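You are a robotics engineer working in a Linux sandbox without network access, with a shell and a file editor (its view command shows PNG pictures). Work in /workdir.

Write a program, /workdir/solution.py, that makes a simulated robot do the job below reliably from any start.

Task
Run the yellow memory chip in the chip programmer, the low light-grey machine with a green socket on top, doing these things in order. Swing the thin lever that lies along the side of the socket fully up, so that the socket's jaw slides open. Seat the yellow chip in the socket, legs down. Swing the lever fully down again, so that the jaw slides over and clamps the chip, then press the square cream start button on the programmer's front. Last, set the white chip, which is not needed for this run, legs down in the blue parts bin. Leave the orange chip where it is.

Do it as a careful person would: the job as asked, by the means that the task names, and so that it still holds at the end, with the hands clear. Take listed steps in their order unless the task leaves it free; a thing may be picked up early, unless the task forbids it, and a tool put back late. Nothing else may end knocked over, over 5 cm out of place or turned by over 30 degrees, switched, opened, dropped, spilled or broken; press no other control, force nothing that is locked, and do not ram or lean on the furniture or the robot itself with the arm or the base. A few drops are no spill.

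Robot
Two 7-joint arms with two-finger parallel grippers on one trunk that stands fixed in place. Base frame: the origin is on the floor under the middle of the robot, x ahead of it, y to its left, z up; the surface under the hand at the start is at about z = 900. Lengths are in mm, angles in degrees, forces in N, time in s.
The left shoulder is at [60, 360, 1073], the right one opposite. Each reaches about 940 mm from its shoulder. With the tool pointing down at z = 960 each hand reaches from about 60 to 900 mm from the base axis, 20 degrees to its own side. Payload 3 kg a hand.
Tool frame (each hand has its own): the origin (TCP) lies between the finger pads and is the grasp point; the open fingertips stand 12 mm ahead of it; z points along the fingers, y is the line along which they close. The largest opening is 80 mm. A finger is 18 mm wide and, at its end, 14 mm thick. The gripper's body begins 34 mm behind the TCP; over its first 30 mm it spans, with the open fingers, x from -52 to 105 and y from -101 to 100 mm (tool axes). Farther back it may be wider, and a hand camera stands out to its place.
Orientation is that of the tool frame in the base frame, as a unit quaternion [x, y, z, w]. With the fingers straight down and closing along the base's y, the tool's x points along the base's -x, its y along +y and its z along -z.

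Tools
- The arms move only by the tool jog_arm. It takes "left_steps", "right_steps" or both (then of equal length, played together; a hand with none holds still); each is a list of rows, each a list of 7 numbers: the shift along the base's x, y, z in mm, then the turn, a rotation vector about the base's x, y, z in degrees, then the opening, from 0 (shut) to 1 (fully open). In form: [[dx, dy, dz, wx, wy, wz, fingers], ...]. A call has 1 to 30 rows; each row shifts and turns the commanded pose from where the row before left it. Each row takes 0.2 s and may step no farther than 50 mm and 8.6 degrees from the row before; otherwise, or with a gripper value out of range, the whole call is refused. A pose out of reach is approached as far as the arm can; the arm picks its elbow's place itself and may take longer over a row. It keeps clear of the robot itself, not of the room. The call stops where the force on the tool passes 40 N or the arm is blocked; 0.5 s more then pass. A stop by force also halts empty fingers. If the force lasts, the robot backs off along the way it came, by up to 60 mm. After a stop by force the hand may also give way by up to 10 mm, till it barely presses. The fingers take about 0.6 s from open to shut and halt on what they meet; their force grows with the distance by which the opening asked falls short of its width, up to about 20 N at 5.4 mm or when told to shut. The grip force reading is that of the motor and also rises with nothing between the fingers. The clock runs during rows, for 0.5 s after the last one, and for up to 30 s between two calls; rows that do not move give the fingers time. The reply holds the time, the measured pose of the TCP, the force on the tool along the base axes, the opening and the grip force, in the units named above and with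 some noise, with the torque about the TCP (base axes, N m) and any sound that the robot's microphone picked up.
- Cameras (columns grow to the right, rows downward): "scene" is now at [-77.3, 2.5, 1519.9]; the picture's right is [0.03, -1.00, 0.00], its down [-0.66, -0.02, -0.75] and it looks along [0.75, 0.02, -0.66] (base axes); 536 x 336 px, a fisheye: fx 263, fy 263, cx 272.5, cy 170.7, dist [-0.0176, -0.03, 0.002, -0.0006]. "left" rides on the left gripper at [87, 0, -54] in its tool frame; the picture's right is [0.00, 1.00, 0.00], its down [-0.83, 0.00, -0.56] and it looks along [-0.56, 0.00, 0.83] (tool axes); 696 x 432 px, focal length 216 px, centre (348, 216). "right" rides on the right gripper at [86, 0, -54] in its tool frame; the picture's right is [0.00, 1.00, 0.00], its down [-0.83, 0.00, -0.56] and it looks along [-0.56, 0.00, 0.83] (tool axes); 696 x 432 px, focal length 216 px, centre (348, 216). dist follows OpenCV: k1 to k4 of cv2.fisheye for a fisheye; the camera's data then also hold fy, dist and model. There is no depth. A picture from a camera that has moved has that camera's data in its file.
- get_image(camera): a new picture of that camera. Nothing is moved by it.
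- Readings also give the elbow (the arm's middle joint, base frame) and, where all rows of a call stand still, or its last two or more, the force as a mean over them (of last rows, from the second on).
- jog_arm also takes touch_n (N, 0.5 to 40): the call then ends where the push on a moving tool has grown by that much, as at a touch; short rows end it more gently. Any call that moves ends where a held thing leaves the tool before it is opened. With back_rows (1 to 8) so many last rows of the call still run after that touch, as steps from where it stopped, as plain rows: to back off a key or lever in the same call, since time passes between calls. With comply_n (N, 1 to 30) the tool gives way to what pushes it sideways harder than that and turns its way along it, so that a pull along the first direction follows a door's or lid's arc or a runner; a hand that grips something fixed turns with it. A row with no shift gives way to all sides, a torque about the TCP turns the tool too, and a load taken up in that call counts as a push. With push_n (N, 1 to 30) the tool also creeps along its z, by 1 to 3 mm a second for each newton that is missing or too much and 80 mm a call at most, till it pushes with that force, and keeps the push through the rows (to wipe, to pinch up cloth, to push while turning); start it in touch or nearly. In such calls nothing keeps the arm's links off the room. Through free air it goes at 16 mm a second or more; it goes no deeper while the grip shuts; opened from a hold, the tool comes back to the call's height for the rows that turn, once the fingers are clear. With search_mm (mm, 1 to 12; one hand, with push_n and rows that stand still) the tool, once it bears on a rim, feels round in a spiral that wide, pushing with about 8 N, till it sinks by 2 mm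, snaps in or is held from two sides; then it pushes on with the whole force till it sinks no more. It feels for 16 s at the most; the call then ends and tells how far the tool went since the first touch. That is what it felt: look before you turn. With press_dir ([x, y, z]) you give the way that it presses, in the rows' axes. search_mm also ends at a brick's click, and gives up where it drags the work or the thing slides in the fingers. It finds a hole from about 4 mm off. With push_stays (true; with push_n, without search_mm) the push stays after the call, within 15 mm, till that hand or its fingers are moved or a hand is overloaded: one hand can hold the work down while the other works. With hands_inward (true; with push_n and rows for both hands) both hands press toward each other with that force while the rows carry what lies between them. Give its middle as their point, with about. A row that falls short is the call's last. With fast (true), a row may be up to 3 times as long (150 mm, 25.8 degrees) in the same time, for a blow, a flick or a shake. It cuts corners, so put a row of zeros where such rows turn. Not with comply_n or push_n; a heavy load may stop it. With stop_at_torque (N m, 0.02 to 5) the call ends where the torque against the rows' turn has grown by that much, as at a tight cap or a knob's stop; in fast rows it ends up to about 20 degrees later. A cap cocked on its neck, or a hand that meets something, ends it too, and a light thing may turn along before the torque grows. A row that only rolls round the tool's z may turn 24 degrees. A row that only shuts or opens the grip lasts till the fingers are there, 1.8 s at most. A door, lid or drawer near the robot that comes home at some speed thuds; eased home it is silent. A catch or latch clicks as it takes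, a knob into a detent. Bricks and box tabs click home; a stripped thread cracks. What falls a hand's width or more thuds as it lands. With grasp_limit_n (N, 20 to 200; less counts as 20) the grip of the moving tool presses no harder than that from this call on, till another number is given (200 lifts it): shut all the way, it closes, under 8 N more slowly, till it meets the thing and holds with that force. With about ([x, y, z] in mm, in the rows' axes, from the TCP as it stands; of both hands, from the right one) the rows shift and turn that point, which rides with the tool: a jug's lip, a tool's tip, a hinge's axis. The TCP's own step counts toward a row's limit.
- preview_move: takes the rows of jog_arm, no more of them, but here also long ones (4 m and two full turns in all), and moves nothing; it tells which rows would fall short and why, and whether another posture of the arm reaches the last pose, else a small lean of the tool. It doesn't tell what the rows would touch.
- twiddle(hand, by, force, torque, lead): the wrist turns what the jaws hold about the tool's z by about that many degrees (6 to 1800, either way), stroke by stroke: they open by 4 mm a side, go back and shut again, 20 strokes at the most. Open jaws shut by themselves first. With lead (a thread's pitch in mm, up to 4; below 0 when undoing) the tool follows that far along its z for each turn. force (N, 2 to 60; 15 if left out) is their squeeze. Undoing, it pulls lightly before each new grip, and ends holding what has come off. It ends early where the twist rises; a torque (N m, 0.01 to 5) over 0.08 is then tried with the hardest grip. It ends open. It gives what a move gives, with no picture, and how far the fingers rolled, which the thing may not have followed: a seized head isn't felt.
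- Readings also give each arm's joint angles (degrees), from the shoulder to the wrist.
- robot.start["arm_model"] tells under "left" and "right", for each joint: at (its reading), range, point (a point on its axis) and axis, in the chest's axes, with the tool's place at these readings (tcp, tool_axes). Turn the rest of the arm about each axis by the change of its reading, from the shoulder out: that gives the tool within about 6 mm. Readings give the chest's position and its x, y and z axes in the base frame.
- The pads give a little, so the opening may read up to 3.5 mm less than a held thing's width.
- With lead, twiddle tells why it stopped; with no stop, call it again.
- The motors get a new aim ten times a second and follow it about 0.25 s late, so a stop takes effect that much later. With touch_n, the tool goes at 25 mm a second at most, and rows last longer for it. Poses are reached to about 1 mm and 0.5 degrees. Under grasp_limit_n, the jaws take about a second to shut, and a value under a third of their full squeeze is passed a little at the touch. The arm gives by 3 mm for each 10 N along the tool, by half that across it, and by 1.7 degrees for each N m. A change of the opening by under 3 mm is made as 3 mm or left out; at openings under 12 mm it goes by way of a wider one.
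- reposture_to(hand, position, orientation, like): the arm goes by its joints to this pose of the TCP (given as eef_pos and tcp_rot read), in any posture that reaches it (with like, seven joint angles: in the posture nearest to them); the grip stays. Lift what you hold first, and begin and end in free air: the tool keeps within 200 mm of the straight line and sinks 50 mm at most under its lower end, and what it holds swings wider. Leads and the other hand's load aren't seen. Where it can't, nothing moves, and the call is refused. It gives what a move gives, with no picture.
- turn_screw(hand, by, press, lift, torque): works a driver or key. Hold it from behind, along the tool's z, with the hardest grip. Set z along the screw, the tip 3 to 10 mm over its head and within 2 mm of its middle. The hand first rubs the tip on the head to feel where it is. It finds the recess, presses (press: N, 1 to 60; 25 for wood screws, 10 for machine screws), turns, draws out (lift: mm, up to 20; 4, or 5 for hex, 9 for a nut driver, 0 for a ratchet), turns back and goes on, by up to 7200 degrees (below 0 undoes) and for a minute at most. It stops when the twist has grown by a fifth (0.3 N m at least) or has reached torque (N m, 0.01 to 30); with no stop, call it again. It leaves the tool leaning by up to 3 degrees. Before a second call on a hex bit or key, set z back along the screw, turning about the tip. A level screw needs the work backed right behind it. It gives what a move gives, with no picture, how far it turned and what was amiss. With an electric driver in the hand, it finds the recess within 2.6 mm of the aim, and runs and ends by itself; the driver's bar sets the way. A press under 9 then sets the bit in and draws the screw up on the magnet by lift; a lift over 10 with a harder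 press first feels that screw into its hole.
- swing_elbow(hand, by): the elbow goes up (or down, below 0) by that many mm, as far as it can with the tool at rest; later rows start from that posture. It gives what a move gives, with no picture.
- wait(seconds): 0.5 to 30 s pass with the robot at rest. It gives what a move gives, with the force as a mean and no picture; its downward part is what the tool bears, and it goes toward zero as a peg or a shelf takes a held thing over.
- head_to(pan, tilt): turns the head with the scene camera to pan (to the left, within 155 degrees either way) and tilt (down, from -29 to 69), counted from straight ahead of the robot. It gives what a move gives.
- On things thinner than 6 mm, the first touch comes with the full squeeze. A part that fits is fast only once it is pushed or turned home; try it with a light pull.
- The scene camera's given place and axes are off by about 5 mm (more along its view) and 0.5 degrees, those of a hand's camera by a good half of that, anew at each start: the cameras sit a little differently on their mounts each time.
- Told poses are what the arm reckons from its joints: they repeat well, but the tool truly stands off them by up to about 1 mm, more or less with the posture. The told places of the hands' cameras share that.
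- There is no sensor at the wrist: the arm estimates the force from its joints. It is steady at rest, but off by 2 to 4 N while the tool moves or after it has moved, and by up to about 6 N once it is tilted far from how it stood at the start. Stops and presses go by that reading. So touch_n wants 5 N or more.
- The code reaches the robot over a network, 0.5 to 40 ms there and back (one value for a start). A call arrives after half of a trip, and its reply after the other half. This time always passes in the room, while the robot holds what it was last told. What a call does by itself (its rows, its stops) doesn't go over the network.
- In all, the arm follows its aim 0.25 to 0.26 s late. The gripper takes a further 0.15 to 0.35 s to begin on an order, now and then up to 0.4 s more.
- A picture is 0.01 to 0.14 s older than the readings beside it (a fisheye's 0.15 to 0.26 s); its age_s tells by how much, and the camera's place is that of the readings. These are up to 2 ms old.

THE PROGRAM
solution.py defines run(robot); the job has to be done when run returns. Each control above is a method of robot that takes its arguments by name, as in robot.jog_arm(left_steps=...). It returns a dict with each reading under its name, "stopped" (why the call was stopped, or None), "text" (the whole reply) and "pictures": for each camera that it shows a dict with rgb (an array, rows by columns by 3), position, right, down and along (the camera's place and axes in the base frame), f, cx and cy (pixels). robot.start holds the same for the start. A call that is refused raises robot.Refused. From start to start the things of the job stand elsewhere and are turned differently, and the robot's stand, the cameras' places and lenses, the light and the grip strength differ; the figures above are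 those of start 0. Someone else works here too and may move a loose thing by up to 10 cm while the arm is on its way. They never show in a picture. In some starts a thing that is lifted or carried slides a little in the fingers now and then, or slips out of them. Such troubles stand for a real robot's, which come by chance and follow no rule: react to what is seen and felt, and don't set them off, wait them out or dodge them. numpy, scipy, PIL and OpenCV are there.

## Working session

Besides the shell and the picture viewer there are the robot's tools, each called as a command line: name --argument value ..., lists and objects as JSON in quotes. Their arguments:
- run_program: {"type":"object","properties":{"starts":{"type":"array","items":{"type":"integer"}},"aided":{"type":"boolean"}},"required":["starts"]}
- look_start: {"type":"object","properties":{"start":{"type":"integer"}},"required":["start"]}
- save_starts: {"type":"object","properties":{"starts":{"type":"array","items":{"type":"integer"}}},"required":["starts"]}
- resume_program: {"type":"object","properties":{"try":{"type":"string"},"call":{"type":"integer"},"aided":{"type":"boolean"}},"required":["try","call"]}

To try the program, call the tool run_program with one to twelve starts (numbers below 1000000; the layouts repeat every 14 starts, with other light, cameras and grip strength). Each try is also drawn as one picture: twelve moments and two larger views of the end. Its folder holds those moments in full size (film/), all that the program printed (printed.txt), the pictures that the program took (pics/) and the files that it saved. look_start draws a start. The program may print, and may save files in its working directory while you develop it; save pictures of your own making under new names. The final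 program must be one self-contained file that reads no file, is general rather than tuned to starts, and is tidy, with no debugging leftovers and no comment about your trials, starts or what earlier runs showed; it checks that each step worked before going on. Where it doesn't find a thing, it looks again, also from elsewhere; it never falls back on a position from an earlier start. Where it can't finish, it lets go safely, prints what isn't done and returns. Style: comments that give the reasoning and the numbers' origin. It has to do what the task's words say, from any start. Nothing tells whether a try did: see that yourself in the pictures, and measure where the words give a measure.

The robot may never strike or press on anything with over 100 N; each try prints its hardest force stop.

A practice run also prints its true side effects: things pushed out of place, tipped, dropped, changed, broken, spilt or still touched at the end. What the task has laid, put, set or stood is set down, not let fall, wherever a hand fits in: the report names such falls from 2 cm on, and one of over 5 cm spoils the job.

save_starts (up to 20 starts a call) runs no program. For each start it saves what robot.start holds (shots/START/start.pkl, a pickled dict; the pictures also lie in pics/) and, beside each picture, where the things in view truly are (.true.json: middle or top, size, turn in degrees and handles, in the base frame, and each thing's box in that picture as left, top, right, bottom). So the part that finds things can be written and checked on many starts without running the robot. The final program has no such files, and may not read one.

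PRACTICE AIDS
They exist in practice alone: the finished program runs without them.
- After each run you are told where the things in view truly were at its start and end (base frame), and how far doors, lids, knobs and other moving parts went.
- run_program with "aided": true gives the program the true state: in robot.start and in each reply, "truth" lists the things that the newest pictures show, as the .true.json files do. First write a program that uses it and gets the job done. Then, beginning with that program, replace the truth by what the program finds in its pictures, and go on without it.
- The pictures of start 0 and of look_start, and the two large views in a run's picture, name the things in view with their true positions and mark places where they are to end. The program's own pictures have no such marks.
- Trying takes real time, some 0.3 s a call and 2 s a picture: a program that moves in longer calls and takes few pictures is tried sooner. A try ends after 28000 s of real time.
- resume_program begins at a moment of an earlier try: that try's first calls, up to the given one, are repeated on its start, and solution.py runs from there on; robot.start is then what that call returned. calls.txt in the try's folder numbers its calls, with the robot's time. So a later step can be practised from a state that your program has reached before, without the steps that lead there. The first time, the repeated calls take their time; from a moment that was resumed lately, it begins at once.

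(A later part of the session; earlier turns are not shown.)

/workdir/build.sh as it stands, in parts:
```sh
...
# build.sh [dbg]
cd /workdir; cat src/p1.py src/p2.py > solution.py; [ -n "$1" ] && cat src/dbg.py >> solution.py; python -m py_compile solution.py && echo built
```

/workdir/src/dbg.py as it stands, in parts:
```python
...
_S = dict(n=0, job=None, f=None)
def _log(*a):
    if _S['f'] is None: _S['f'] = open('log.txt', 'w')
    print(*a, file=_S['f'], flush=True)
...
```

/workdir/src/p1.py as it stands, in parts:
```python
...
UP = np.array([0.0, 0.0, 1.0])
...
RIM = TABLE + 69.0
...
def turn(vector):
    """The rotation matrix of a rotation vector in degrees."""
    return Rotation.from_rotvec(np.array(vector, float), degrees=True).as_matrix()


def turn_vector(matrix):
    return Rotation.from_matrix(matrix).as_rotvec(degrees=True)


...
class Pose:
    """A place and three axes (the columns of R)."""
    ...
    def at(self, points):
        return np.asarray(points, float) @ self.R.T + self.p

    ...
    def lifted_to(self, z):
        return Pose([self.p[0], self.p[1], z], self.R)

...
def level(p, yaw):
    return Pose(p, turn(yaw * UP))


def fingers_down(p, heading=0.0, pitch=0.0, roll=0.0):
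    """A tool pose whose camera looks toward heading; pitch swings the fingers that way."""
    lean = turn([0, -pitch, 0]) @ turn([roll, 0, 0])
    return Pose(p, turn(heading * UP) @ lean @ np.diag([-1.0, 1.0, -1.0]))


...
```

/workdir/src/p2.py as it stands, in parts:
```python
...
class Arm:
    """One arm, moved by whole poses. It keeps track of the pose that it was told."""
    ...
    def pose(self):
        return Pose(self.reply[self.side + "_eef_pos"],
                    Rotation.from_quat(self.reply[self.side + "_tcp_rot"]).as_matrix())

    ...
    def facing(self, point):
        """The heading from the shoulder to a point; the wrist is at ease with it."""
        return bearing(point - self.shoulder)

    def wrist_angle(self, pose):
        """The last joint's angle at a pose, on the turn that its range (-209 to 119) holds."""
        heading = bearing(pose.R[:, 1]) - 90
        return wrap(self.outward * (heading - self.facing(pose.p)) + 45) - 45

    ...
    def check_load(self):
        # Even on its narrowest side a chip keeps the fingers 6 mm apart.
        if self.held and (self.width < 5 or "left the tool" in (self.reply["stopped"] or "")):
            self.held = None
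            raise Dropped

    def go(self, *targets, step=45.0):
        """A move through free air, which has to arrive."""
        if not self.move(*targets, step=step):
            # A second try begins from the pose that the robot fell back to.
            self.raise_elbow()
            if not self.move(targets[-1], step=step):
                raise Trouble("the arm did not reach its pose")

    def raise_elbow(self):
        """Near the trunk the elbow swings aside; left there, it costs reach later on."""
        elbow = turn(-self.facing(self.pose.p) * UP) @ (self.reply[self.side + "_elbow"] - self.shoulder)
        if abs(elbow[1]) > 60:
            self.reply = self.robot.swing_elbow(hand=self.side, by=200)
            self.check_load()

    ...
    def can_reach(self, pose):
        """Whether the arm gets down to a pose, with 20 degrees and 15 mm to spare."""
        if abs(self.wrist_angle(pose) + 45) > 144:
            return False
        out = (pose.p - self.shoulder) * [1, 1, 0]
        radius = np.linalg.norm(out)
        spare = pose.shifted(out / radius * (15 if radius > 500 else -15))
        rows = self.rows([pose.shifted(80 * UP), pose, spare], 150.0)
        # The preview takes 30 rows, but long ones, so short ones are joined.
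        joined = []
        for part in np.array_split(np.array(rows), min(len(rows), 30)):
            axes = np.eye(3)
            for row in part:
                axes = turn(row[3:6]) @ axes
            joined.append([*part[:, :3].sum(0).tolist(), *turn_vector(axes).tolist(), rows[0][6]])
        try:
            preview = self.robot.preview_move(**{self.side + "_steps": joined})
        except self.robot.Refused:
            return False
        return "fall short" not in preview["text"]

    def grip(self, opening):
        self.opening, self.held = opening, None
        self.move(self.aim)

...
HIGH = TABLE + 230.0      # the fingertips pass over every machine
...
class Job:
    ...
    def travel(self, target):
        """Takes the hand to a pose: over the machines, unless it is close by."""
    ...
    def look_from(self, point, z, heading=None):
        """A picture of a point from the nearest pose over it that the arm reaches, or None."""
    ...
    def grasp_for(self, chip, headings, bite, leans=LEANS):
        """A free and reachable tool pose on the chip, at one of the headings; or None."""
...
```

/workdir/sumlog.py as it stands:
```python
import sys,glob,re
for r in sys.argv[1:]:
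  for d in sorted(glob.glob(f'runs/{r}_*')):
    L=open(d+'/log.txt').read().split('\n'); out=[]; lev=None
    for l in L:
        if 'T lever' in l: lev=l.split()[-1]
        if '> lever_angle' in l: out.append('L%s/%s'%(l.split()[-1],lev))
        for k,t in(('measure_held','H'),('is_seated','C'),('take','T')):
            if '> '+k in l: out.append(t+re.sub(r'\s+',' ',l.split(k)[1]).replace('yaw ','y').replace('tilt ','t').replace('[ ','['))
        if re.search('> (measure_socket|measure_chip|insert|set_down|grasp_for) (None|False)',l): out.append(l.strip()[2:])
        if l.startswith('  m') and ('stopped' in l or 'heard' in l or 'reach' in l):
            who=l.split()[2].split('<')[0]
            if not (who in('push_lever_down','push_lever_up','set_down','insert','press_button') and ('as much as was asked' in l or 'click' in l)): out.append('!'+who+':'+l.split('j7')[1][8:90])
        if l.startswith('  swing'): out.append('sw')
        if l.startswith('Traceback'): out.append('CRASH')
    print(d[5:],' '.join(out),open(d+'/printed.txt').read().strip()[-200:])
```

```bash
cd /workdir && python sumlog.py 011; grep -h "swing \|grasp_for\|place_in_bin" runs/011_start1[01]/log.txt | cut -c1-220; grep -h "^  m" runs/011_start11/log.txt | sed -n 22,60p | cut -c1-170
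```

```text
011_start10 L84.25/85.0 L9.25/9.5 L0.0/0.0 grasp_for None sw !take:-29,-59,64 stopped in row 5 (right hand): the force on the tool changed by as much sw T True T True H [0.5 -0.1 8.2] y-0.0 t0.7 C True L0.25/0.0 L75.75/76.1 L84.75/85.0 sw T True 
011_start11 L84.0/85.0 L9.0/10.1 L-0.75/0.0 grasp_for None sw sw T True T True H [0. -0.1 6.7] y-0.1 t0.2 C True L-1.0/0.0 L76.25/77.1 L84.25/85.0 T True 
011_start6 L84.25/85.0 L3.0/3.5 L-0.5/0.0 sw T True H [-0.1 0.1 6.5] y-0.0 t0.2 C True L-0.5/0.0 L78.25/78.7 L84.5/85.0 T True 
011_start7 L84.25/85.0 L10.0/10.6 L0.25/0.0 sw T True H [1. 0.1 8.1] y0.2 t0.3 C True L-0.5/0.0 L75.5/77.0 L84.5/85.0 T True 
    > grasp_for None
    > grasp_for [ 311.8 -296.9  916.5] yaw 169.4 tilt 7.0
  swing [ -2.1 -55.3  19.8 166.1  10.1  70.4  16.3] -> [  3.  -54.   14.8 166.3   5.8  69.7  20.3] err [1.  0.2 0.5] t 49.0 49.9 None
  swing [-29.4 -70.3  48.4 167.1  38.7  78.2  -7.4] -> [ 13.6 -50.8   4.9 169.9  -2.8  64.2  28.7] err [ 0.4 -0.3  0.5] t 61.5 63.2 None
    > grasp_for [ 371.1 -438.5  916.6] yaw 169.4 tilt 0.0
  swing [ 26.7  16.9 -58.4  96.7  15.   75.    9.8] -> [ 16.   13.3 -45.3  96.9  10.   74.1  13. ] err [ 1.9 -0.8  1.5] t 152.6 153.7 None
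    > grasp_for [621.9 -13.8 915. ] yaw -135.0 tilt 0.0
    > place_in_bin [ 513.  -272.2  913.3] yaw -106.3 tilt 0.0
    > place_in_bin [ 513.3 -271.8  913.3] yaw -106.3 tilt 0.0
    > grasp_for None
    > grasp_for [ 314.6 -294.5  916.5] yaw -50.2 tilt 7.0
  swing [ 35.8 -50.8 -18.6 163.3 -16.7  73.9 -99.6] -> [  30.8  -49.8  -14.   163.6  -13.2   72.9 -102.7] err [ 0.9  0.3 -1.2] t 53.1 54.0 None
  swing [ 39.4 -50.1 -24.1 166.5 -21.3  69.8 -96.2] -> [  22.8  -47.    -7.1  167.3   -8.3   66.5 -107.6] err [ 0.3 -0.2 -0.7] t 64.9 66.0 None
    > grasp_for [ 354.5 -495.2  916.6] yaw -170.4 tilt 0.0
    > grasp_for [622.7 -14.7 915.1] yaw -135.1 tilt 0.0
    > place_in_bin [ 461.6 -315.   913.3] yaw -91.3 tilt 0.0
    > place_in_bin [ 462.2 -315.3  913.3] yaw -91.3 tilt 0.0
  m t53.1 travel<take<seat_yellow [ 315.5 -294.2 1038.8] err [ 0.9  0.3 -1.2] 0.3 F [ 0.5  1.7 -1.5] w 80.1 j7 -100/-116 J36,-51,-19  
  m t54.9 travel<take<seat_yellow [ 314.8 -294.5  979.1] err [ 0.2  0.  -0.9] 0.2 F [-1.2  0.2  0.7] w 80.1 j7 -102/-115 J30,-44,-16  
  m t57.5 take<seat_yellow [ 314.5 -295.6  978.7] err [ 0.1 -0.4 -1.3] 0.2 F [-1.4  0.7  0.8] w 49.0 j7 -102/-115 J30,-45,-16  
  m t60.4 take<seat_yellow [ 314.9 -295.8  923.2] err [ 0.5 -0.6 -1.4] 0.3 F [-0.9  1.5  0.9] w 49.0 j7 -99/-116 J34,-36,-23  
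  m t61.7 take<seat_yellow [ 314.1 -295.3  917.6] err [ 0.2 -0.6 -0.3] 0.2 F [-0.2  0.5  1. ] w 49.0 j7 -95/-115 J39,-36,-30  
  m t63.4 grip<take<seat_yellow [ 314.1 -295.3  917.7] err [ 0.2 -0.6 -0.2] 0.2 F [-0.5  1.   0.1] w 36.0 j7 -95/-115 J39,-37,-30  
  m t64.9 take<seat_yellow [ 314.6 -295.2 1008.9] err [ 0.7 -0.5 -1.1] 0.3 F [-2.4  1.  -1.4] w 36.0 j7 -96/-115 J39,-50,-24  
  m t68.2 set_down<put_aside<seat_yellow [ 354.6 -495.7 1008.6] err [ 0.1 -0.5 -1.4] 0.5 F [-2.7  1.6 -0.3] w 36.0 j7 -107/-124 J1,-35,-24  
  m t72.1 set_down<put_aside<seat_yellow [ 355.5 -495.   926. ] err [ 1.   0.2 -0.6] 0.5 F [-1.4  1.4  0.5] w 36.0 j7 -107/-124 J2,-24,-28  
  m t75.2 set_down<put_aside<seat_yellow [ 355.6 -495.2  917.5] err [ 1.1 -0.   2.9] 0.5 F [-1.5  1.5  1.1] w 36.0 j7 -107/-124 J2,-22,-28 stopped in row 13 (right hand):
  m t76.5 grip<set_down<put_aside<seat_yellow [ 355.5 -495.2  917.6] err [-0.1  0.   0.1] 0.0 F [-1.4  1.8  1. ] w 47.9 j7 -107/-124 J2,-22,-28  
  m t77.6 rise_to<set_down<put_aside [ 354.6 -494.9 1009.5] err [-1.   0.3 -0.5] 0.1 F [-1.9 -0.4  0.5] w 47.9 j7 -107/-124 J1,-35,-24  
  m t81.5 travel<look_from<overview<find [ 353.  -495.2 1130.3] err [-1.6 -0.3  0.3] 0.6 F [-2.6  1.7  0.7] w 79.8 j7 0/0 J-25,-44,-0  
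  m t84.7 travel<look_from<measure<find [ 352.2 -494.1 1039.6] err [-1.3  0.2  0.3] 0.5 F [-3.4  0.8  3. ] w 79.8 j7 0/0 J-24,-40,-0  
  m t88.0 travel<take<seat_yellow [ 353.4 -495.7  979.9] err [-1.1 -0.5 -0.1] 0.3 F [-1.9  1.9  1.5] w 79.8 j7 -30/-35 J-17,-34,-8  
  m t90.7 take<seat_yellow [ 353.6 -496.   980.3] err [-1.2 -0.3  0.3] 0.3 F [-1.3  1.4  1.3] w 27.3 j7 -30/-34 J-17,-34,-8  
  m t93.6 take<seat_yellow [ 353.7 -496.1  925.3] err [-1.1 -0.4  0.7] 0.3 F [-2.2  3.2  0.7] w 27.3 j7 -30/-35 J-17,-25,-10  
  m t95.1 take<seat_yellow [ 354.6 -495.7  916.5] err [-1.4 -0.5  0.6] 0.3 F [-2.2  2.7  0.5] w 27.3 j7 -30/-34 J-17,-23,-10  
  m t96.2 grip<take<seat_yellow [ 354.6 -495.7  916.5] err [-1.4 -0.5  0.6] 0.3 F [-2.3  2.7  0.6] w 14.3 j7 -30/-34 J-17,-23,-10  
  m t97.7 take<seat_yellow [ 354.1 -496.  1011. ] err [-1.9 -0.8  1. ] 0.2 F [-2.   1.2  0. ] w 14.3 j7 -30/-35 J-18,-37,-7  
  m t100.4 insert<seat_yellow [ 547.4 -553.9 1010.9] err [-2.5 -0.4  0.9] 0.4 F [-2.4  1.2  0.6] w 14.3 j7 -67/-67 J-9,-0,-13  
  m t103.3 insert<seat_yellow [-0.8 -0.3 64.7] err [-0.6  0.5  0.1] 0.3 F [-5.   0.9  0.8] w 14.3 j7 -78/-73 J-19,37,-14  
  m t104.0 travel<look_at_socket<insert [-0.6 -0.3 64.7] err [-0.5  0.4  0.1] 0.3 F [-4.9  0.9  0.7] w 14.3 j7 -78/-73 J-19,37,-14  
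  m t106.2 insert<seat_yellow [-0.9 -0.7 26.1] err [-1.2 -0.   0.7] 0.4 F [-2.6  0.6  0.9] w 14.3 j7 -74/-73 J-16,40,-16  
  m t108.8 insert<seat_yellow [-0.6 -0.2 17.1] err [-0.6  0.1  1.2] 0.5 F [-2.   1.7  1.8] w 14.3 j7 -74/-73 J-16,41,-16  
  m t110.9 insert<seat_yellow [-0.9  0.7 14.6] err [-0.9  0.2  1.1] 0.4 F [-4.   2.2  1.2] w 14.3 j7 -78/-73 J-19,39,-13  
  m t112.4 insert<seat_yellow [-0.5  0.8 13.1] err [0.1 0.7 3.8] 0.4 F [-4.5  2.5  5.3] w 14.3 j7 -78/-73 J-19,39,-13  
  m t113.3 grip<insert<seat_yellow [-0.7  0.5 13.2] err [-0.2  0.7  3.9] 0.5 F [-3.9  2.3  7.6] w 25.2 j7 -78/-73 J-19,39,-13  
  m t114.2 rise_to<insert<seat_yellow [-1.7 -0.4 69.3] err [-1.6  0.7  1.5] 0.4 F [-2.5  1.6  1.5] w 25.2 j7 -77/-73 J-20,37,-13  
  m t115.7 travel<look_at_socket<is_seated [-1.1 -0.3 69.1] err [-1.   0.6  1.1] 0.4 F [-1.8  1.   1.6] w 80.1 j7 -78/-74 J-20,37,-13  
  m t119.7 travel<look_at_socket<read_lever<set_lev [ -5.6 -20.3  69.4] err [-0.6  0.2  1.4] 0.4 F [-1.8  1.   0.6] w 80.1 j7 7/15 J-11,36,-26  
  m t122.0 swing_lever<set_lever<<lambda> [ -0.1 -41.5  69.3] err [-0.6  0.3  1.6] 0.4 F [-2.5  1.2  1.1] w 25.9 j7 6/13 J-13,36,-26  
  m t122.7 swing_lever<set_lever<<lambda> [  0.1 -41.5  55.8] err [-0.5  0.2  1.7] 0.4 F [-3.2  1.2  1.4] w 25.9 j7 5/13 J-13,37,-26  
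  m t124.2 swing_lever<set_lever<<lambda> [ -0.1 -41.3  41. ] err [-0.5  0.5  0.9] 0.4 F [-2.9  0.2  0.2] w 25.9 j7 5/14 J-13,37,-26  
  m t125.3 grip<swing_lever<set_lever<<lambda> [ -0.1 -41.3  41. ] err [-0.5  0.5  0.9] 0.4 F [-2.7  0.6  0.4] w 9.4 j7 5/14 J-13,37,-26  
  m t129.3 swing_lever<set_lever<<lambda> [-33.2 -41.4  15.5] err [-0.9  0.7  2.4] 0.5 F [-2.   1.5  3.8] w 9.4 j7 4/14 J-8,33,-29  
  m t130.4 grip<swing_lever<set_lever<<lambda> [-33.4 -41.1  14.4] err [-0.8  1.   1.3] 0.5 F [-2.2  0.3  1.7] w 26.2 j7 4/14 J-8,33,-29  
  m t131.3 rise_to<swing_lever<set_lever<<lambda> [-33.2 -41.1  69.2] err [-0.6  0.9  1.5] 0.5 F [-1.9  1.  -0.9] w 26.2 j7 6/14 J-8,30,-29  
  m t132.5 travel<look_at_socket<read_lever<set_lev [ -5.9 -20.3  69.4] err [-0.8  0.4  1.4] 0.5 F [-3.6  2.1 -0.7] w 79.8 j7 7/15 J-10,37,-28  
```

```bash
cd /workdir && grep -n -B8 -A5 "stopped in row 5" runs/011_start10/log.txt | cut -c1-220 | head -40
```

```text
61-  m t50.9 travel<take<seat_yellow [ 311.8 -296.1  980.4] err [0.  0.8 0.4] 0.3 F [ 1.8 -1.1 -1. ] w 79.4 j7 21/25 J4,-49,17  
62-v08 take<seat_yellow
63-      T boot  [311.0, -298.0, 905.0] 79.0 0 [900.0, 909.0] in tool [ 0.5  7.6 75. ]
64-      T parts bin [514.0, -272.0, 904.0] 41.0
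65-    > find_bin None
66-    > measure_chip [ 311.1 -298.   909.2] yaw 79.3 tilt 0.0
67-  m t53.5 take<seat_yellow [ 312.  -296.5  980.3] err [0.6 0.  0.3] 0.2 F [ 1.6 -1.3 -0.7] w 48.4 j7 21/25 J4,-49,17  
68-  m t56.5 take<seat_yellow [ 312.4 -296.4  924.7] err [1.  0.1 0.3] 0.2 F [ 0.5 -1.4 -0.8] w 48.4 j7 -6/25 J-27,-57,60  
69:  m t58.3 take<seat_yellow [ 311.1 -296.2  916.7] err [0.7 0.4 0.7] 0.2 F [ 0.  -0.8  0.8] w 48.4 j7 -8/25 J-29,-59,64 stopped in row 5 (right hand): the force on the tool changed by as much as was asked; the  
70-  m t59.9 grip<take<seat_yellow [ 311.  -296.2  916.7] err [-0.1  0.   0. ] 0.0 F [ 0.3 -0.7 -0.1] w 36.1 j7 -8/25 J-29,-59,64  
71-  m t61.5 take<seat_yellow [ 310.8 -296.6 1010.7] err [-0.3 -0.4  0.7] 0.0 F [-0.6  0.8 -1.5] w 36.1 j7 -7/25 J-29,-70,48  
72-  swing [-29.4 -70.3  48.4 167.1  38.7  78.2  -7.4] -> [ 13.6 -50.8   4.9 169.9  -2.8  64.2  28.7] err [ 0.4 -0.3  0.5] t 61.5 63.2 None
73-    > take True
74-  m t66.2 set_down<put_aside<seat_yellow [ 369.7 -438.9 1010.7] err [-0.8 -0.2  0.7] 0.4 F [ 0.5  0.4 -1.3] w 35.9 j7 -69/-93 J18,-50,-36  
```

```bash
cd /workdir && python - <<'E'
s=open('src/p2.py').read()
s=s.replace('''        if abs(self.wrist_angle(pose) + 45) > 144:
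            return False
        out =''','''        # With the wrist, 210 mm behind the tool, any nearer, the forearm meets the trunk.
        wrist = np.linalg.norm((pose.at([0, 0, -210]) - self.shoulder)[:2])
        if abs(self.wrist_angle(pose) + 45) > 144 or wrist < 285:
            return False
        out =''')
open('src/p2.py','w').write(s)
E
cat > src/t_drop.py <<'E'

def run(robot):
    _S.update(n=0, job=None, f=None)
    job = Job(robot); arm = job.arm
    job.left.go(fingers_down(job.left.shoulder + [480, -20, HIGH + 70]))
    job.socket = level([743, -671, RIM], -45)
    rng = np.random.default_rng(int(abs(robot.start['right_eef_pos'][0]) * 10))
    def truth(name, p):
        arm.opening = 80.0
        job.look_from(np.array(p), HIGH)
        r = robot.get_image(camera='right')
        return next((t for t in r['truth'] if t['name'] == name), None)
    for name, p, zone in (('boot memory chip', [350, -290, 900], [400, -560]), ('test memory chip', [600, -350, 900], [520, -500]), ('blank memory chip', [650, 0, 900], [400, -440])):
        for i in range(5):
            t = truth(name, p)
            if t is None: print(name, 'lost'); break
            p = t['centre']
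            if i: print(name[:5], 'speed', step, 'ends' if h % 180 else 'across', '->', t['tilt'], t['foot_top_z'], 'off', np.round(np.array(p[:2]) - at[:2]))
            if t['tilt'] > 10:
                for z, hd in ((1040, 0), (1040, 60), (1040, -60), (1040, -120), (985, 0), (985, -90)):
                    job.look_from(np.array(p), z, arm.facing(np.array(p)) + hd)
                break
            chip = level([p[0], p[1], 909.3], t['yaw'])
            g = None
            for h in rng.permutation([0, 90, 180, 270]):
                g = job.grasp_for(chip, [h], 5.5, [(0, 0, 0)])
                if g: break
            if not g: print('no grasp'); break
            arm.opening = 55.0
            job.travel(g.lifted_to(980)); arm.go(g, step=15.0); arm.grip(0.0)
            arm.go(g.lifted_to(1010))
            d = turn(rng.uniform(0, 360) * UP)[:, 0]; c = np.array([*zone, 1010.0])
            arm.go(Pose(c - 70 * d, g.R)); arm.raise_elbow()
            step = rng.choice([0, 15, 30])
            if arm.width < 5: print('slipped by itself'); at = arm.pose.p; continue
            if step == 0: arm.go(Pose(c, g.R)); arm.grip(60.0); at = c; continue
            n = int(210 / step); o = min(arm.width + 20, 80) / 80
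            rows = [[*(d * step).tolist(), 0, 0, 0, 0.0 if k < 1 else o] for k in range(n)]
            arm.reply = robot.jog_arm(right_steps=rows); arm.aim = arm.pose; at = c
E
cat src/p1.py src/p2.py src/dbg.py src/t_drop.py > solution.py
```

```text
(no output)
```

run_program --starts '[0,3,4]' --aided true

```text
start 0: the program ran to its end; ended at 249 s after 203 calls; force stops 0; side effects: memory chip was pushed out of place; memory chip was dropped, not set down; memory chip was dropped, not set down; memory chip was to be left alone; boot memory chip was let fall 9 cm into its place; blank memory chip was let fall 9 cm into its place; picture: runs/012_start0/film.png
truly, at the start (base frame, mm): boot memory chip middle [363.0, -279.0, 905.0], turned -100.0 degrees; chip socket top [743.0, -671.0, 964.0], turned -135.0 degrees; chip programmer start button middle [645.0, -664.0, 933.0], slid to -0.0 (shut 0.0, open 3.0); blank memory chip middle [658.0, 21.0, 905.0], turned -45.0 degrees; parts bin top [577.0, -169.0, 904.0], turned 12.0 degrees; rechargeable cell middle [261.0, -692.0, 907.0], turned -135.0 degrees; air nozzle middle [343.0, -746.0, 913.0], turned -135.0 degrees; rechargeable cell middle [288.0, -718.0, 907.0], turned -135.0 degrees; test memory chip middle [619.0, -343.0, 905.0], turned -135.0 degrees; cell charger start button middle [525.0, -806.0, 933.0], slid to -0.0 (shut 0.0, open 3.0); air nozzle middle [308.0, -781.0, 913.0], turned -135.0 degrees; chip eraser start button middle [755.0, -463.0, 933.0], slid to -0.0 (shut 0.0, open 3.0); socket jaw middle [749.0, -678.0, 967.0], slid to 4.3 (shut 0.0, open 4.0); cell charger middle [605.0, -816.0, 934.0], turned -45.0 degrees; resistor substrate middle [795.0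, -251.0, 909.0], turned -135.0 degrees
truly, at the end (base frame, mm): boot memory chip middle [399.0, -560.0, 905.0], turned -94.0 degrees; chip programmer start button middle [645.0, -664.0, 933.0], slid to -0.0 (shut 0.0, open 3.0); blank memory chip middle [401.0, -439.0, 905.0], turned -20.0 degrees; parts bin top [577.0, -169.0, 904.0], turned 12.0 degrees; test memory chip middle [496.0, -528.0, 905.0], turned -139.0 degrees; rechargeable cell middle [261.0, -692.0, 907.0], turned -135.0 degrees; rechargeable cell middle [288.0, -718.0, 907.0], turned -135.0 degrees; air nozzle middle [343.0, -746.0, 913.0], turned -135.0 degrees; chip eraser start button middle [755.0, -463.0, 933.0], slid to -0.0 (shut 0.0, open 3.0); air nozzle middle [308.0, -781.0, 913.0], turned -135.0 degrees; cell charger start button middle [525.0, -806.0, 933.0], slid to -0.0 (shut 0.0, open 3.0); circuit board middle [209.0, -802.0, 905.0], turned -135.0 degrees; chip programmer middle [753.0, -682.0, 937.0], turned -45.0 degrees; cell charger middle [605.0, -816.0, 934.0], turned -45.0 degrees; eraser drawer middle [840.0, -465.0, 973.0], slid to 0.0 (shut 0.0, open 115.0); resistor substrate middle [795.0, -251.0, 909.0], turned -135.0 degrees
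truly, parts that move: chip programmer start button slides from 0 (shut) to 3 (open) mm: -0 at the start, -0 to -0 on the way, -0 at the end; cell charger start button slides from 0 (shut) to 3 (open) mm: -0 at the start, -0 to -0 on the way, -0 at the end; chip eraser start button slides from 0 (shut) to 3 (open) mm: -0 at the start, -0 to -0 on the way, -0 at the end; socket jaw slides from 0 (shut) to 4 (open) mm: 4.3 at the start, 4.3 to 4.3 on the way, 4.3 at the end; socket lever turns from 0 (shut) to 85 (open) degrees: 85 at the start, 85 to 85 on the way, 85 at the end; ultrasonic bath start button slides from 0 (shut) to 3 (open) mm: -0 at the start, -0 to -0 on the way, -0 at the end; eraser drawer slides from 0 (shut) to 115 (open) mm: 0 at the start, 0 to 0 on the way, 0 at the end; resistance tester start button slides from 0 (shut) to 3 (open) mm: -0 at the start, -0 to -0 on the way, -0 at the end
boot  speed 30 across -> 0 [900.0, 909.0] off [-7.  8.]
boot  speed 0 across -> 0 [900.0, 909.0] off [0. 0.]
boot  speed 30 across -> 0 [900.0, 909.0] off [ 2. -7.]
boot  speed 0 across -> 0 [900.0, 909.0] off [-2.  0.]
test  speed 15 ends -> 0 [900.0, 909.0] off [31.  5.]
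test  speed 30 across -> 0 [900.0, 909.0] off [4. 2.]
test  speed 30 ends -> 0 [900.0, 909.0] off [5. 9.]
test  speed 0 ends -> 0 [900.0, 909.0] off [2. 0.]
blank speed 30 across -> 0 [900.0, 909.0] off [ 6. -2.]
blank speed 30 across -> 0 [900.0, 909.0] off [-8. -3.]
blank speed 0 across -> 0 [900.0, 909.0] off [-2.  2.]
blank speed 15 ends -> 0 [900.0, 909.0] off [-10.  30.]

start 3: the program ran to its end; ended at 188 s after 140 calls; force stops 0; side effects: memory chip was pushed out of place; memory chip was dropped, not set down; memory chip was to be left alone; boot memory chip was let fall 8 cm into its place; picture: runs/012_start3/film.png
truly, at the start (base frame, mm): socket lever middle [695.0, -682.0, 972.0], turned to 85.0 degrees (shut 0.0, open 85.0); boot memory chip middle [354.0, -283.0, 905.0], turned -135.0 degrees; chip socket top [742.0, -672.0, 964.0], turned -135.0 degrees; chip programmer start button middle [645.0, -665.0, 933.0], slid to -0.0 (shut 0.0, open 3.0); blank memory chip middle [658.0, 21.0, 905.0], turned -45.0 degrees; parts bin top [617.0, -164.0, 904.0], turned -126.0 degrees; circuit board middle [209.0, -803.0, 905.0], turned -135.0 degrees; rechargeable cell middle [261.0, -692.0, 907.0], turned -135.0 degrees; rechargeable cell middle [288.0, -718.0, 907.0], turned -135.0 degrees; air nozzle middle [308.0, -781.0, 913.0], turned -135.0 degrees; air nozzle middle [343.0, -746.0, 913.0], turned -135.0 degrees; ultrasonic bath start button middle [312.0, -905.0, 933.0], slid to -0.0 (shut 0.0, open 3.0); flux brush middle [283.0, -877.0, 905.0], turned -135.0 degrees; sponge middle [110.0, -951.0, 916.0]; bath cup middle [417.0, -926.0, 1001.0], turned -45.0 degrees; ultrasonic bath middle [417.0, -926.0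, 954.0], turned -45.0 degrees
truly, at the end (base frame, mm): socket lever middle [695.0, -682.0, 972.0], turned to 85.0 degrees (shut 0.0, open 85.0); boot memory chip middle [368.0, -567.0, 905.0], turned -135.0 degrees; chip socket top [742.0, -672.0, 964.0], turned -135.0 degrees; chip programmer start button middle [645.0, -665.0, 933.0], slid to -0.0 (shut 0.0, open 3.0); blank memory chip middle [658.0, 21.0, 905.0], turned -45.0 degrees; parts bin top [617.0, -164.0, 904.0], turned -126.0 degrees; resistor substrate middle [840.0, -206.0, 909.0], turned -135.0 degrees; resistor substrate middle [885.0, -161.0, 909.0], turned -135.0 degrees; black work tray top [863.0, -184.0, 903.0], turned -135.0 degrees; resistor substrate middle [795.0, -252.0, 909.0], turned -135.0 degrees; resistor substrate middle [931.0, -116.0, 909.0], turned -135.0 degrees; trim stage start button middle [1009.0, -53.0, 933.0], slid to -0.0 (shut 0.0, open 3.0); resistance tester start button middle [906.0, -311.0, 933.0], slid to -0.0 (shut 0.0, open 3.0)
truly, parts that move: socket lever turns from 0 (shut) to 85 (open) degrees: 85 at the start, 85 to 85 on the way, 85 at the end; chip programmer start button slides from 0 (shut) to 3 (open) mm: -0 at the start, -0 to -0 on the way, -0 at the end; ultrasonic bath start button slides from 0 (shut) to 3 (open) mm: -0 at the start, -0 to -0 on the way, -0 at the end; chip eraser start button slides from 0 (shut) to 3 (open) mm: -0 at the start, -0 to -0 on the way, -0 at the end; socket jaw slides from 0 (shut) to 4 (open) mm: 4.3 at the start, 4.3 to 4.3 on the way, 4.3 at the end; eraser drawer slides from 0 (shut) to 115 (open) mm: 0 at the start, 0 to 0 on the way, 0 at the end; cell charger start button slides from 0 (shut) to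 3 (open) mm: -0 at the start, -0 to -0 on the way, -0 at the end; resistance tester start button slides from 0 (shut) to 3 (open) mm: -0 at the start, -0 to -0 on the way, -0 at the end
boot  speed 30 across -> 0 [900.0, 909.0] off [2. 3.]
boot  speed 0 ends -> 0 [900.0, 909.0] off [1. 1.]
boot  speed 15 ends -> 0 [900.0, 909.0] off [28. 27.]
boot  speed 15 ends -> 0 [900.0, 909.0] off [-32. -14.]
test  speed 0 ends -> 0 [900.0, 909.0] off [1. 0.]
test  speed 0 across -> 0 [900.0, 909.0] off [0. 0.]
test  speed 30 ends -> 0 [900.0, 909.0] off [0. 3.]
test  speed 0 ends -> 0 [900.0, 909.0] off [0. 0.]
no grasp

start 4: the program ran to its end; ended at 173 s after 135 calls; force stops 0; side effects: memory chip was pushed out of place; memory chip was dropped, not set down; memory chip was to be left alone; boot memory chip was let fall 9 cm into its place; picture: runs/012_start4/film.png
truly, at the start (base frame, mm): socket lever middle [695.0, -682.0, 972.0], turned to 85.0 degrees (shut 0.0, open 85.0); boot memory chip middle [354.0, -283.0, 905.0], turned -135.0 degrees; chip socket top [742.0, -672.0, 964.0], turned -135.0 degrees; chip programmer start button middle [645.0, -665.0, 933.0], slid to -0.0 (shut 0.0, open 3.0); blank memory chip middle [651.0, 37.0, 905.0], turned 8.0 degrees; parts bin top [595.0, -139.0, 904.0], turned -88.0 degrees; circuit board middle [209.0, -803.0, 905.0], turned -135.0 degrees; rechargeable cell middle [261.0, -692.0, 907.0], turned -135.0 degrees; rechargeable cell middle [288.0, -718.0, 907.0], turned -135.0 degrees; air nozzle middle [308.0, -781.0, 913.0], turned -135.0 degrees; air nozzle middle [343.0, -746.0, 913.0], turned -135.0 degrees; ultrasonic bath start button middle [312.0, -905.0, 933.0], slid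 to -0.0 (shut 0.0, open 3.0); flux brush middle [283.0, -877.0, 905.0], turned -135.0 degrees; sponge middle [110.0, -951.0, 916.0]; bath cup middle [417.0, -926.0, 1001.0], turned -45.0 degrees; ultrasonic bath middle [417.0, -926.0, 954.0], turned -45.0 degrees
truly, at the end (base frame, mm): socket lever middle [695.0, -682.0, 972.0], turned to 85.0 degrees (shut 0.0, open 85.0); boot memory chip middle [372.0, -547.0, 905.0], turned -126.0 degrees; chip socket top [742.0, -672.0, 964.0], turned -135.0 degrees; chip programmer start button middle [645.0, -665.0, 933.0], slid to -0.0 (shut 0.0, open 3.0); blank memory chip middle [651.0, 37.0, 905.0], turned 8.0 degrees; parts bin top [595.0, -139.0, 904.0], turned -88.0 degrees; resistor substrate middle [840.0, -206.0, 909.0], turned -135.0 degrees; resistor substrate middle [885.0, -161.0, 909.0], turned -135.0 degrees; black work tray top [863.0, -184.0, 903.0], turned -135.0 degrees; resistor substrate middle [795.0, -252.0, 909.0], turned -135.0 degrees; resistor substrate middle [931.0, -116.0, 909.0], turned -135.0 degrees; trim stage start button middle [1009.0, -53.0, 933.0], slid to -0.0 (shut 0.0, open 3.0); resistance tester start button middle [906.0, -311.0, 933.0], slid to -0.0 (shut 0.0, open 3.0)
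truly, parts that move: socket lever turns from 0 (shut) to 85 (open) degrees: 85 at the start, 85 to 85 on the way, 85 at the end; chip programmer start button slides from 0 (shut) to 3 (open) mm: -0 at the start, -0 to -0 on the way, -0 at the end; ultrasonic bath start button slides from 0 (shut) to 3 (open) mm: -0 at the start, -0 to -0 on the way, -0 at the end; chip eraser start button slides from 0 (shut) to 3 (open) mm: -0 at the start, -0 to -0 on the way, -0 at the end; socket jaw slides from 0 (shut) to 4 (open) mm: 4.3 at the start, 4.3 to 4.3 on the way, 4.3 at the end; eraser drawer slides from 0 (shut) to 115 (open) mm: 0 at the start, 0 to 0 on the way, 0 at the end; cell charger start button slides from 0 (shut) to 3 (open) mm: -0 at the start, -0 to -0 on the way, -0 at the end; resistance tester start button slides from 0 (shut) to 3 (open) mm: -0 at the start, -0 to -0 on the way, -0 at the end
boot  speed 0 across -> 0 [900.0, 909.0] off [0. 0.]
boot  speed 15 across -> 0 [900.0, 909.0] off [30. -9.]
boot  speed 30 across -> 0 [900.0, 909.0] off [  9. -10.]
boot  speed 0 ends -> 0 [900.0, 909.0] off [0. 0.]
test  speed 15 ends -> 0 [900.0, 909.0] off [-31. -19.]
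test  speed 0 ends -> 0 [900.0, 909.0] off [1. 1.]
test  speed 15 across -> 0 [900.0, 909.0] off [26.  0.]
test  speed 0 across -> 0 [900.0, 909.0] off [0. 0.]
no grasp
```

```bash
cd /workdir && tail -22 runs/012_start3/log.txt | cut -c1-200;  tail -14 runs/012_start4/log.txt | cut -c1-200; tail -5 runs/012_start3/calls.txt
```

```text
v10 look_from<truth<_run_code
      T lever 85.0
      T boot  [368.0, -567.0, 905.0] -135.0 0 [900.0, 909.0] in tool [ 126.  -110.3  226. ]
    > find_bin None
    > grasp_for None
    > grasp_for [ 520.  -500.   915.8] yaw -49.0 tilt 0.0
  m t174.4 travel<_run_code [ 520.9 -500.5 1040.9] err [ 0.9 -0.5  0.9] 0.4 F [-1.5  1.   0.2] w 54.9 j7 -147/-148 J-8,-9,-9  
  m t175.4 travel<_run_code [ 520.8 -500.4  980.9] err [ 0.8 -0.4  0.9] 0.4 F [ 0.9  1.  -0.6] w 54.9 j7 -148/-148 J-8,-4,-10  
  m t176.9 _run_code<_run_module_as_main [ 520.9 -500.2  917. ] err [ 0.9 -0.2  1.2] 0.4 F [-0.6  1.2 -0.3] w 54.9 j7 -149/-148 J-8,3,-9  
  m t178.6 grip<_run_code<_run_module_as_main [ 520.9 -500.2  917.1] err [ 0.9 -0.2  1.3] 0.4 F [-0.6  1.2 -0.5] w 35.9 j7 -149/-148 J-8,3,-9  
  m t179.7 _run_code<_run_module_as_main [ 520.4 -500.3 1010.8] err [ 0.4 -0.3  0.8] 0.5 F [ 0.4  1.3 -0.9] w 35.9 j7 -147/-148 J-8,-7,-9  
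  m t180.6 _run_code<_run_module_as_main [ 453.  -520.4 1010.9] err [ 0.1 -0.6  0.9] 0.4 F [1.  1.3 0.4] w 35.9 j7 -150/-153 J-10,-17,-12  
  m t183.7 travel<look_from<truth [ 655.3 -461.2 1129.9] err [-0.1  0.  -0.1] 0.0 F [-0.4  2.  -1.1] w 80.0 j7 -142/-141 J-4,8,-6  
  m t186.8 travel<look_from<truth [ 650.4    0.5 1130.5] err [0.4 0.5 0.5] 0.4 F [-0.5  1.4  1.3] w 80.0 j7 2/0 J28,26,5  
v11 look_from<truth<_run_code
      T lever 85.0
      T blank [658.0, 21.0, 905.0] -45.0 0 [900.0, 909.0] in tool [-18.6  14.1 224.9]
    > find_bin None
    > grasp_for None
    > grasp_for None
    > grasp_for None
    > grasp_for None
  m t161.6 _run_code<_run_module_as_main [ 520.2 -499.5  917.2] err [0.2 0.5 1.4] 0.2 F [-0.6  0.   0.5] w 55.1 j7 -58/-59 J-29,3,12  
  m t163.1 grip<_run_code<_run_module_as_main [ 520.1 -499.5  917.1] err [0.1 0.5 1.3] 0.2 F [-0.6 -0.1  0.3] w 14.6 j7 -58/-59 J-29,3,12  
  m t164.2 _run_code<_run_module_as_main [ 519.4 -499.4 1010.7] err [-0.6  0.6  0.7] 0.3 F [0.2 0.1 0.5] w 14.6 j7 -61/-59 J-29,-7,12  
  m t165.2 _run_code<_run_module_as_main [ 450.2 -488.9 1011.1] err [-0.6  0.7  1.1] 0.2 F [-0.2  0.8  2.3] w 14.6 j7 -65/-60 J-31,-20,13  
  m t168.7 travel<look_from<truth [ 658.5 -520.2 1130.4] err [-0.5  0.1  0.4] 0.4 F [-2.  -0.3  1.3] w 79.9 j7 -55/-57 J-28,11,14  
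  m t171.6 travel<look_from<truth [ 650.5   -0.2 1130.3] err [ 0.5 -0.2  0.3] 0.4 F [ 0.5 -0.3  1.8] w 79.9 j7 8/-0 J8,29,32  
v11 look_from<truth<_run_code
      T lever 85.0
      T blank [651.0, 37.0, 905.0] 8.0 0 [900.0, 909.0] in tool [-19.8  31.5 225.1]
    > find_bin None
    > grasp_for None
    > grasp_for None
    > grasp_for None
    > grasp_for None
136 183.7 s jog_arm
137 186.8 s jog_arm
138 187.8 s wait
139 187.9 s get_image
140 187.9 s get_image
```

```bash
cd /workdir && cat > src/t_fake.py <<'E'

# ---- practice: open the fingers at chosen moments, to exercise the recovery
import sys as _s
_plan = []
_mv2 = Arm.move
def _fake(self, *t, **k):
    if self.held and _plan:
        who, skip, frac = _plan[0]
        if who in '<'.join(f.name for f in _tb.extract_stack()[::-1] if f.name not in ('go', 'move', 'feel', 'w')):
            if skip: _plan[0] = (who, skip - 1, frac)
            else:
                _plan.pop(0)
                a, b = self.aim, t[0]
                _mv2(self, Pose(a.p + frac * (b.p - a.p), turn(frac * turn_vector(b.R @ a.R.T)) @ a.R), **k)
                self.robot.jog_arm(right_steps=[[0] * 6 + [(self.width + 8) / 80]])
                self.reply = self.robot.jog_arm(right_steps=[[0] * 6 + [0]])
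                _log('  FAKE DROP', who, self.pose.p); self.check_load()
    return _mv2(self, *t, **k)
Arm.move = _fake
_run2 = run
def run(robot):
    key = int(robot.start['right_eef_pos'][0]), int(robot.start['left_eef_pos'][0])
    _plan[:] = PLANS(np.random.default_rng([abs(k) for k in key]))
    print(_plan)
    _run2(robot)
E
cat > src/t_plan.py <<'E'

def PLANS(r):
    return [('_fake<insert', int(r.choice([1, 3])), float(r.uniform(0.75, 1.0))), ('_fake<lower_into_bin', 0, float(r.uniform(0.8, 1.0)))]
E
cat src/p1.py src/p2.py src/dbg.py src/t_fake.py src/t_plan.py > solution.py
```

```text
(no output)
```

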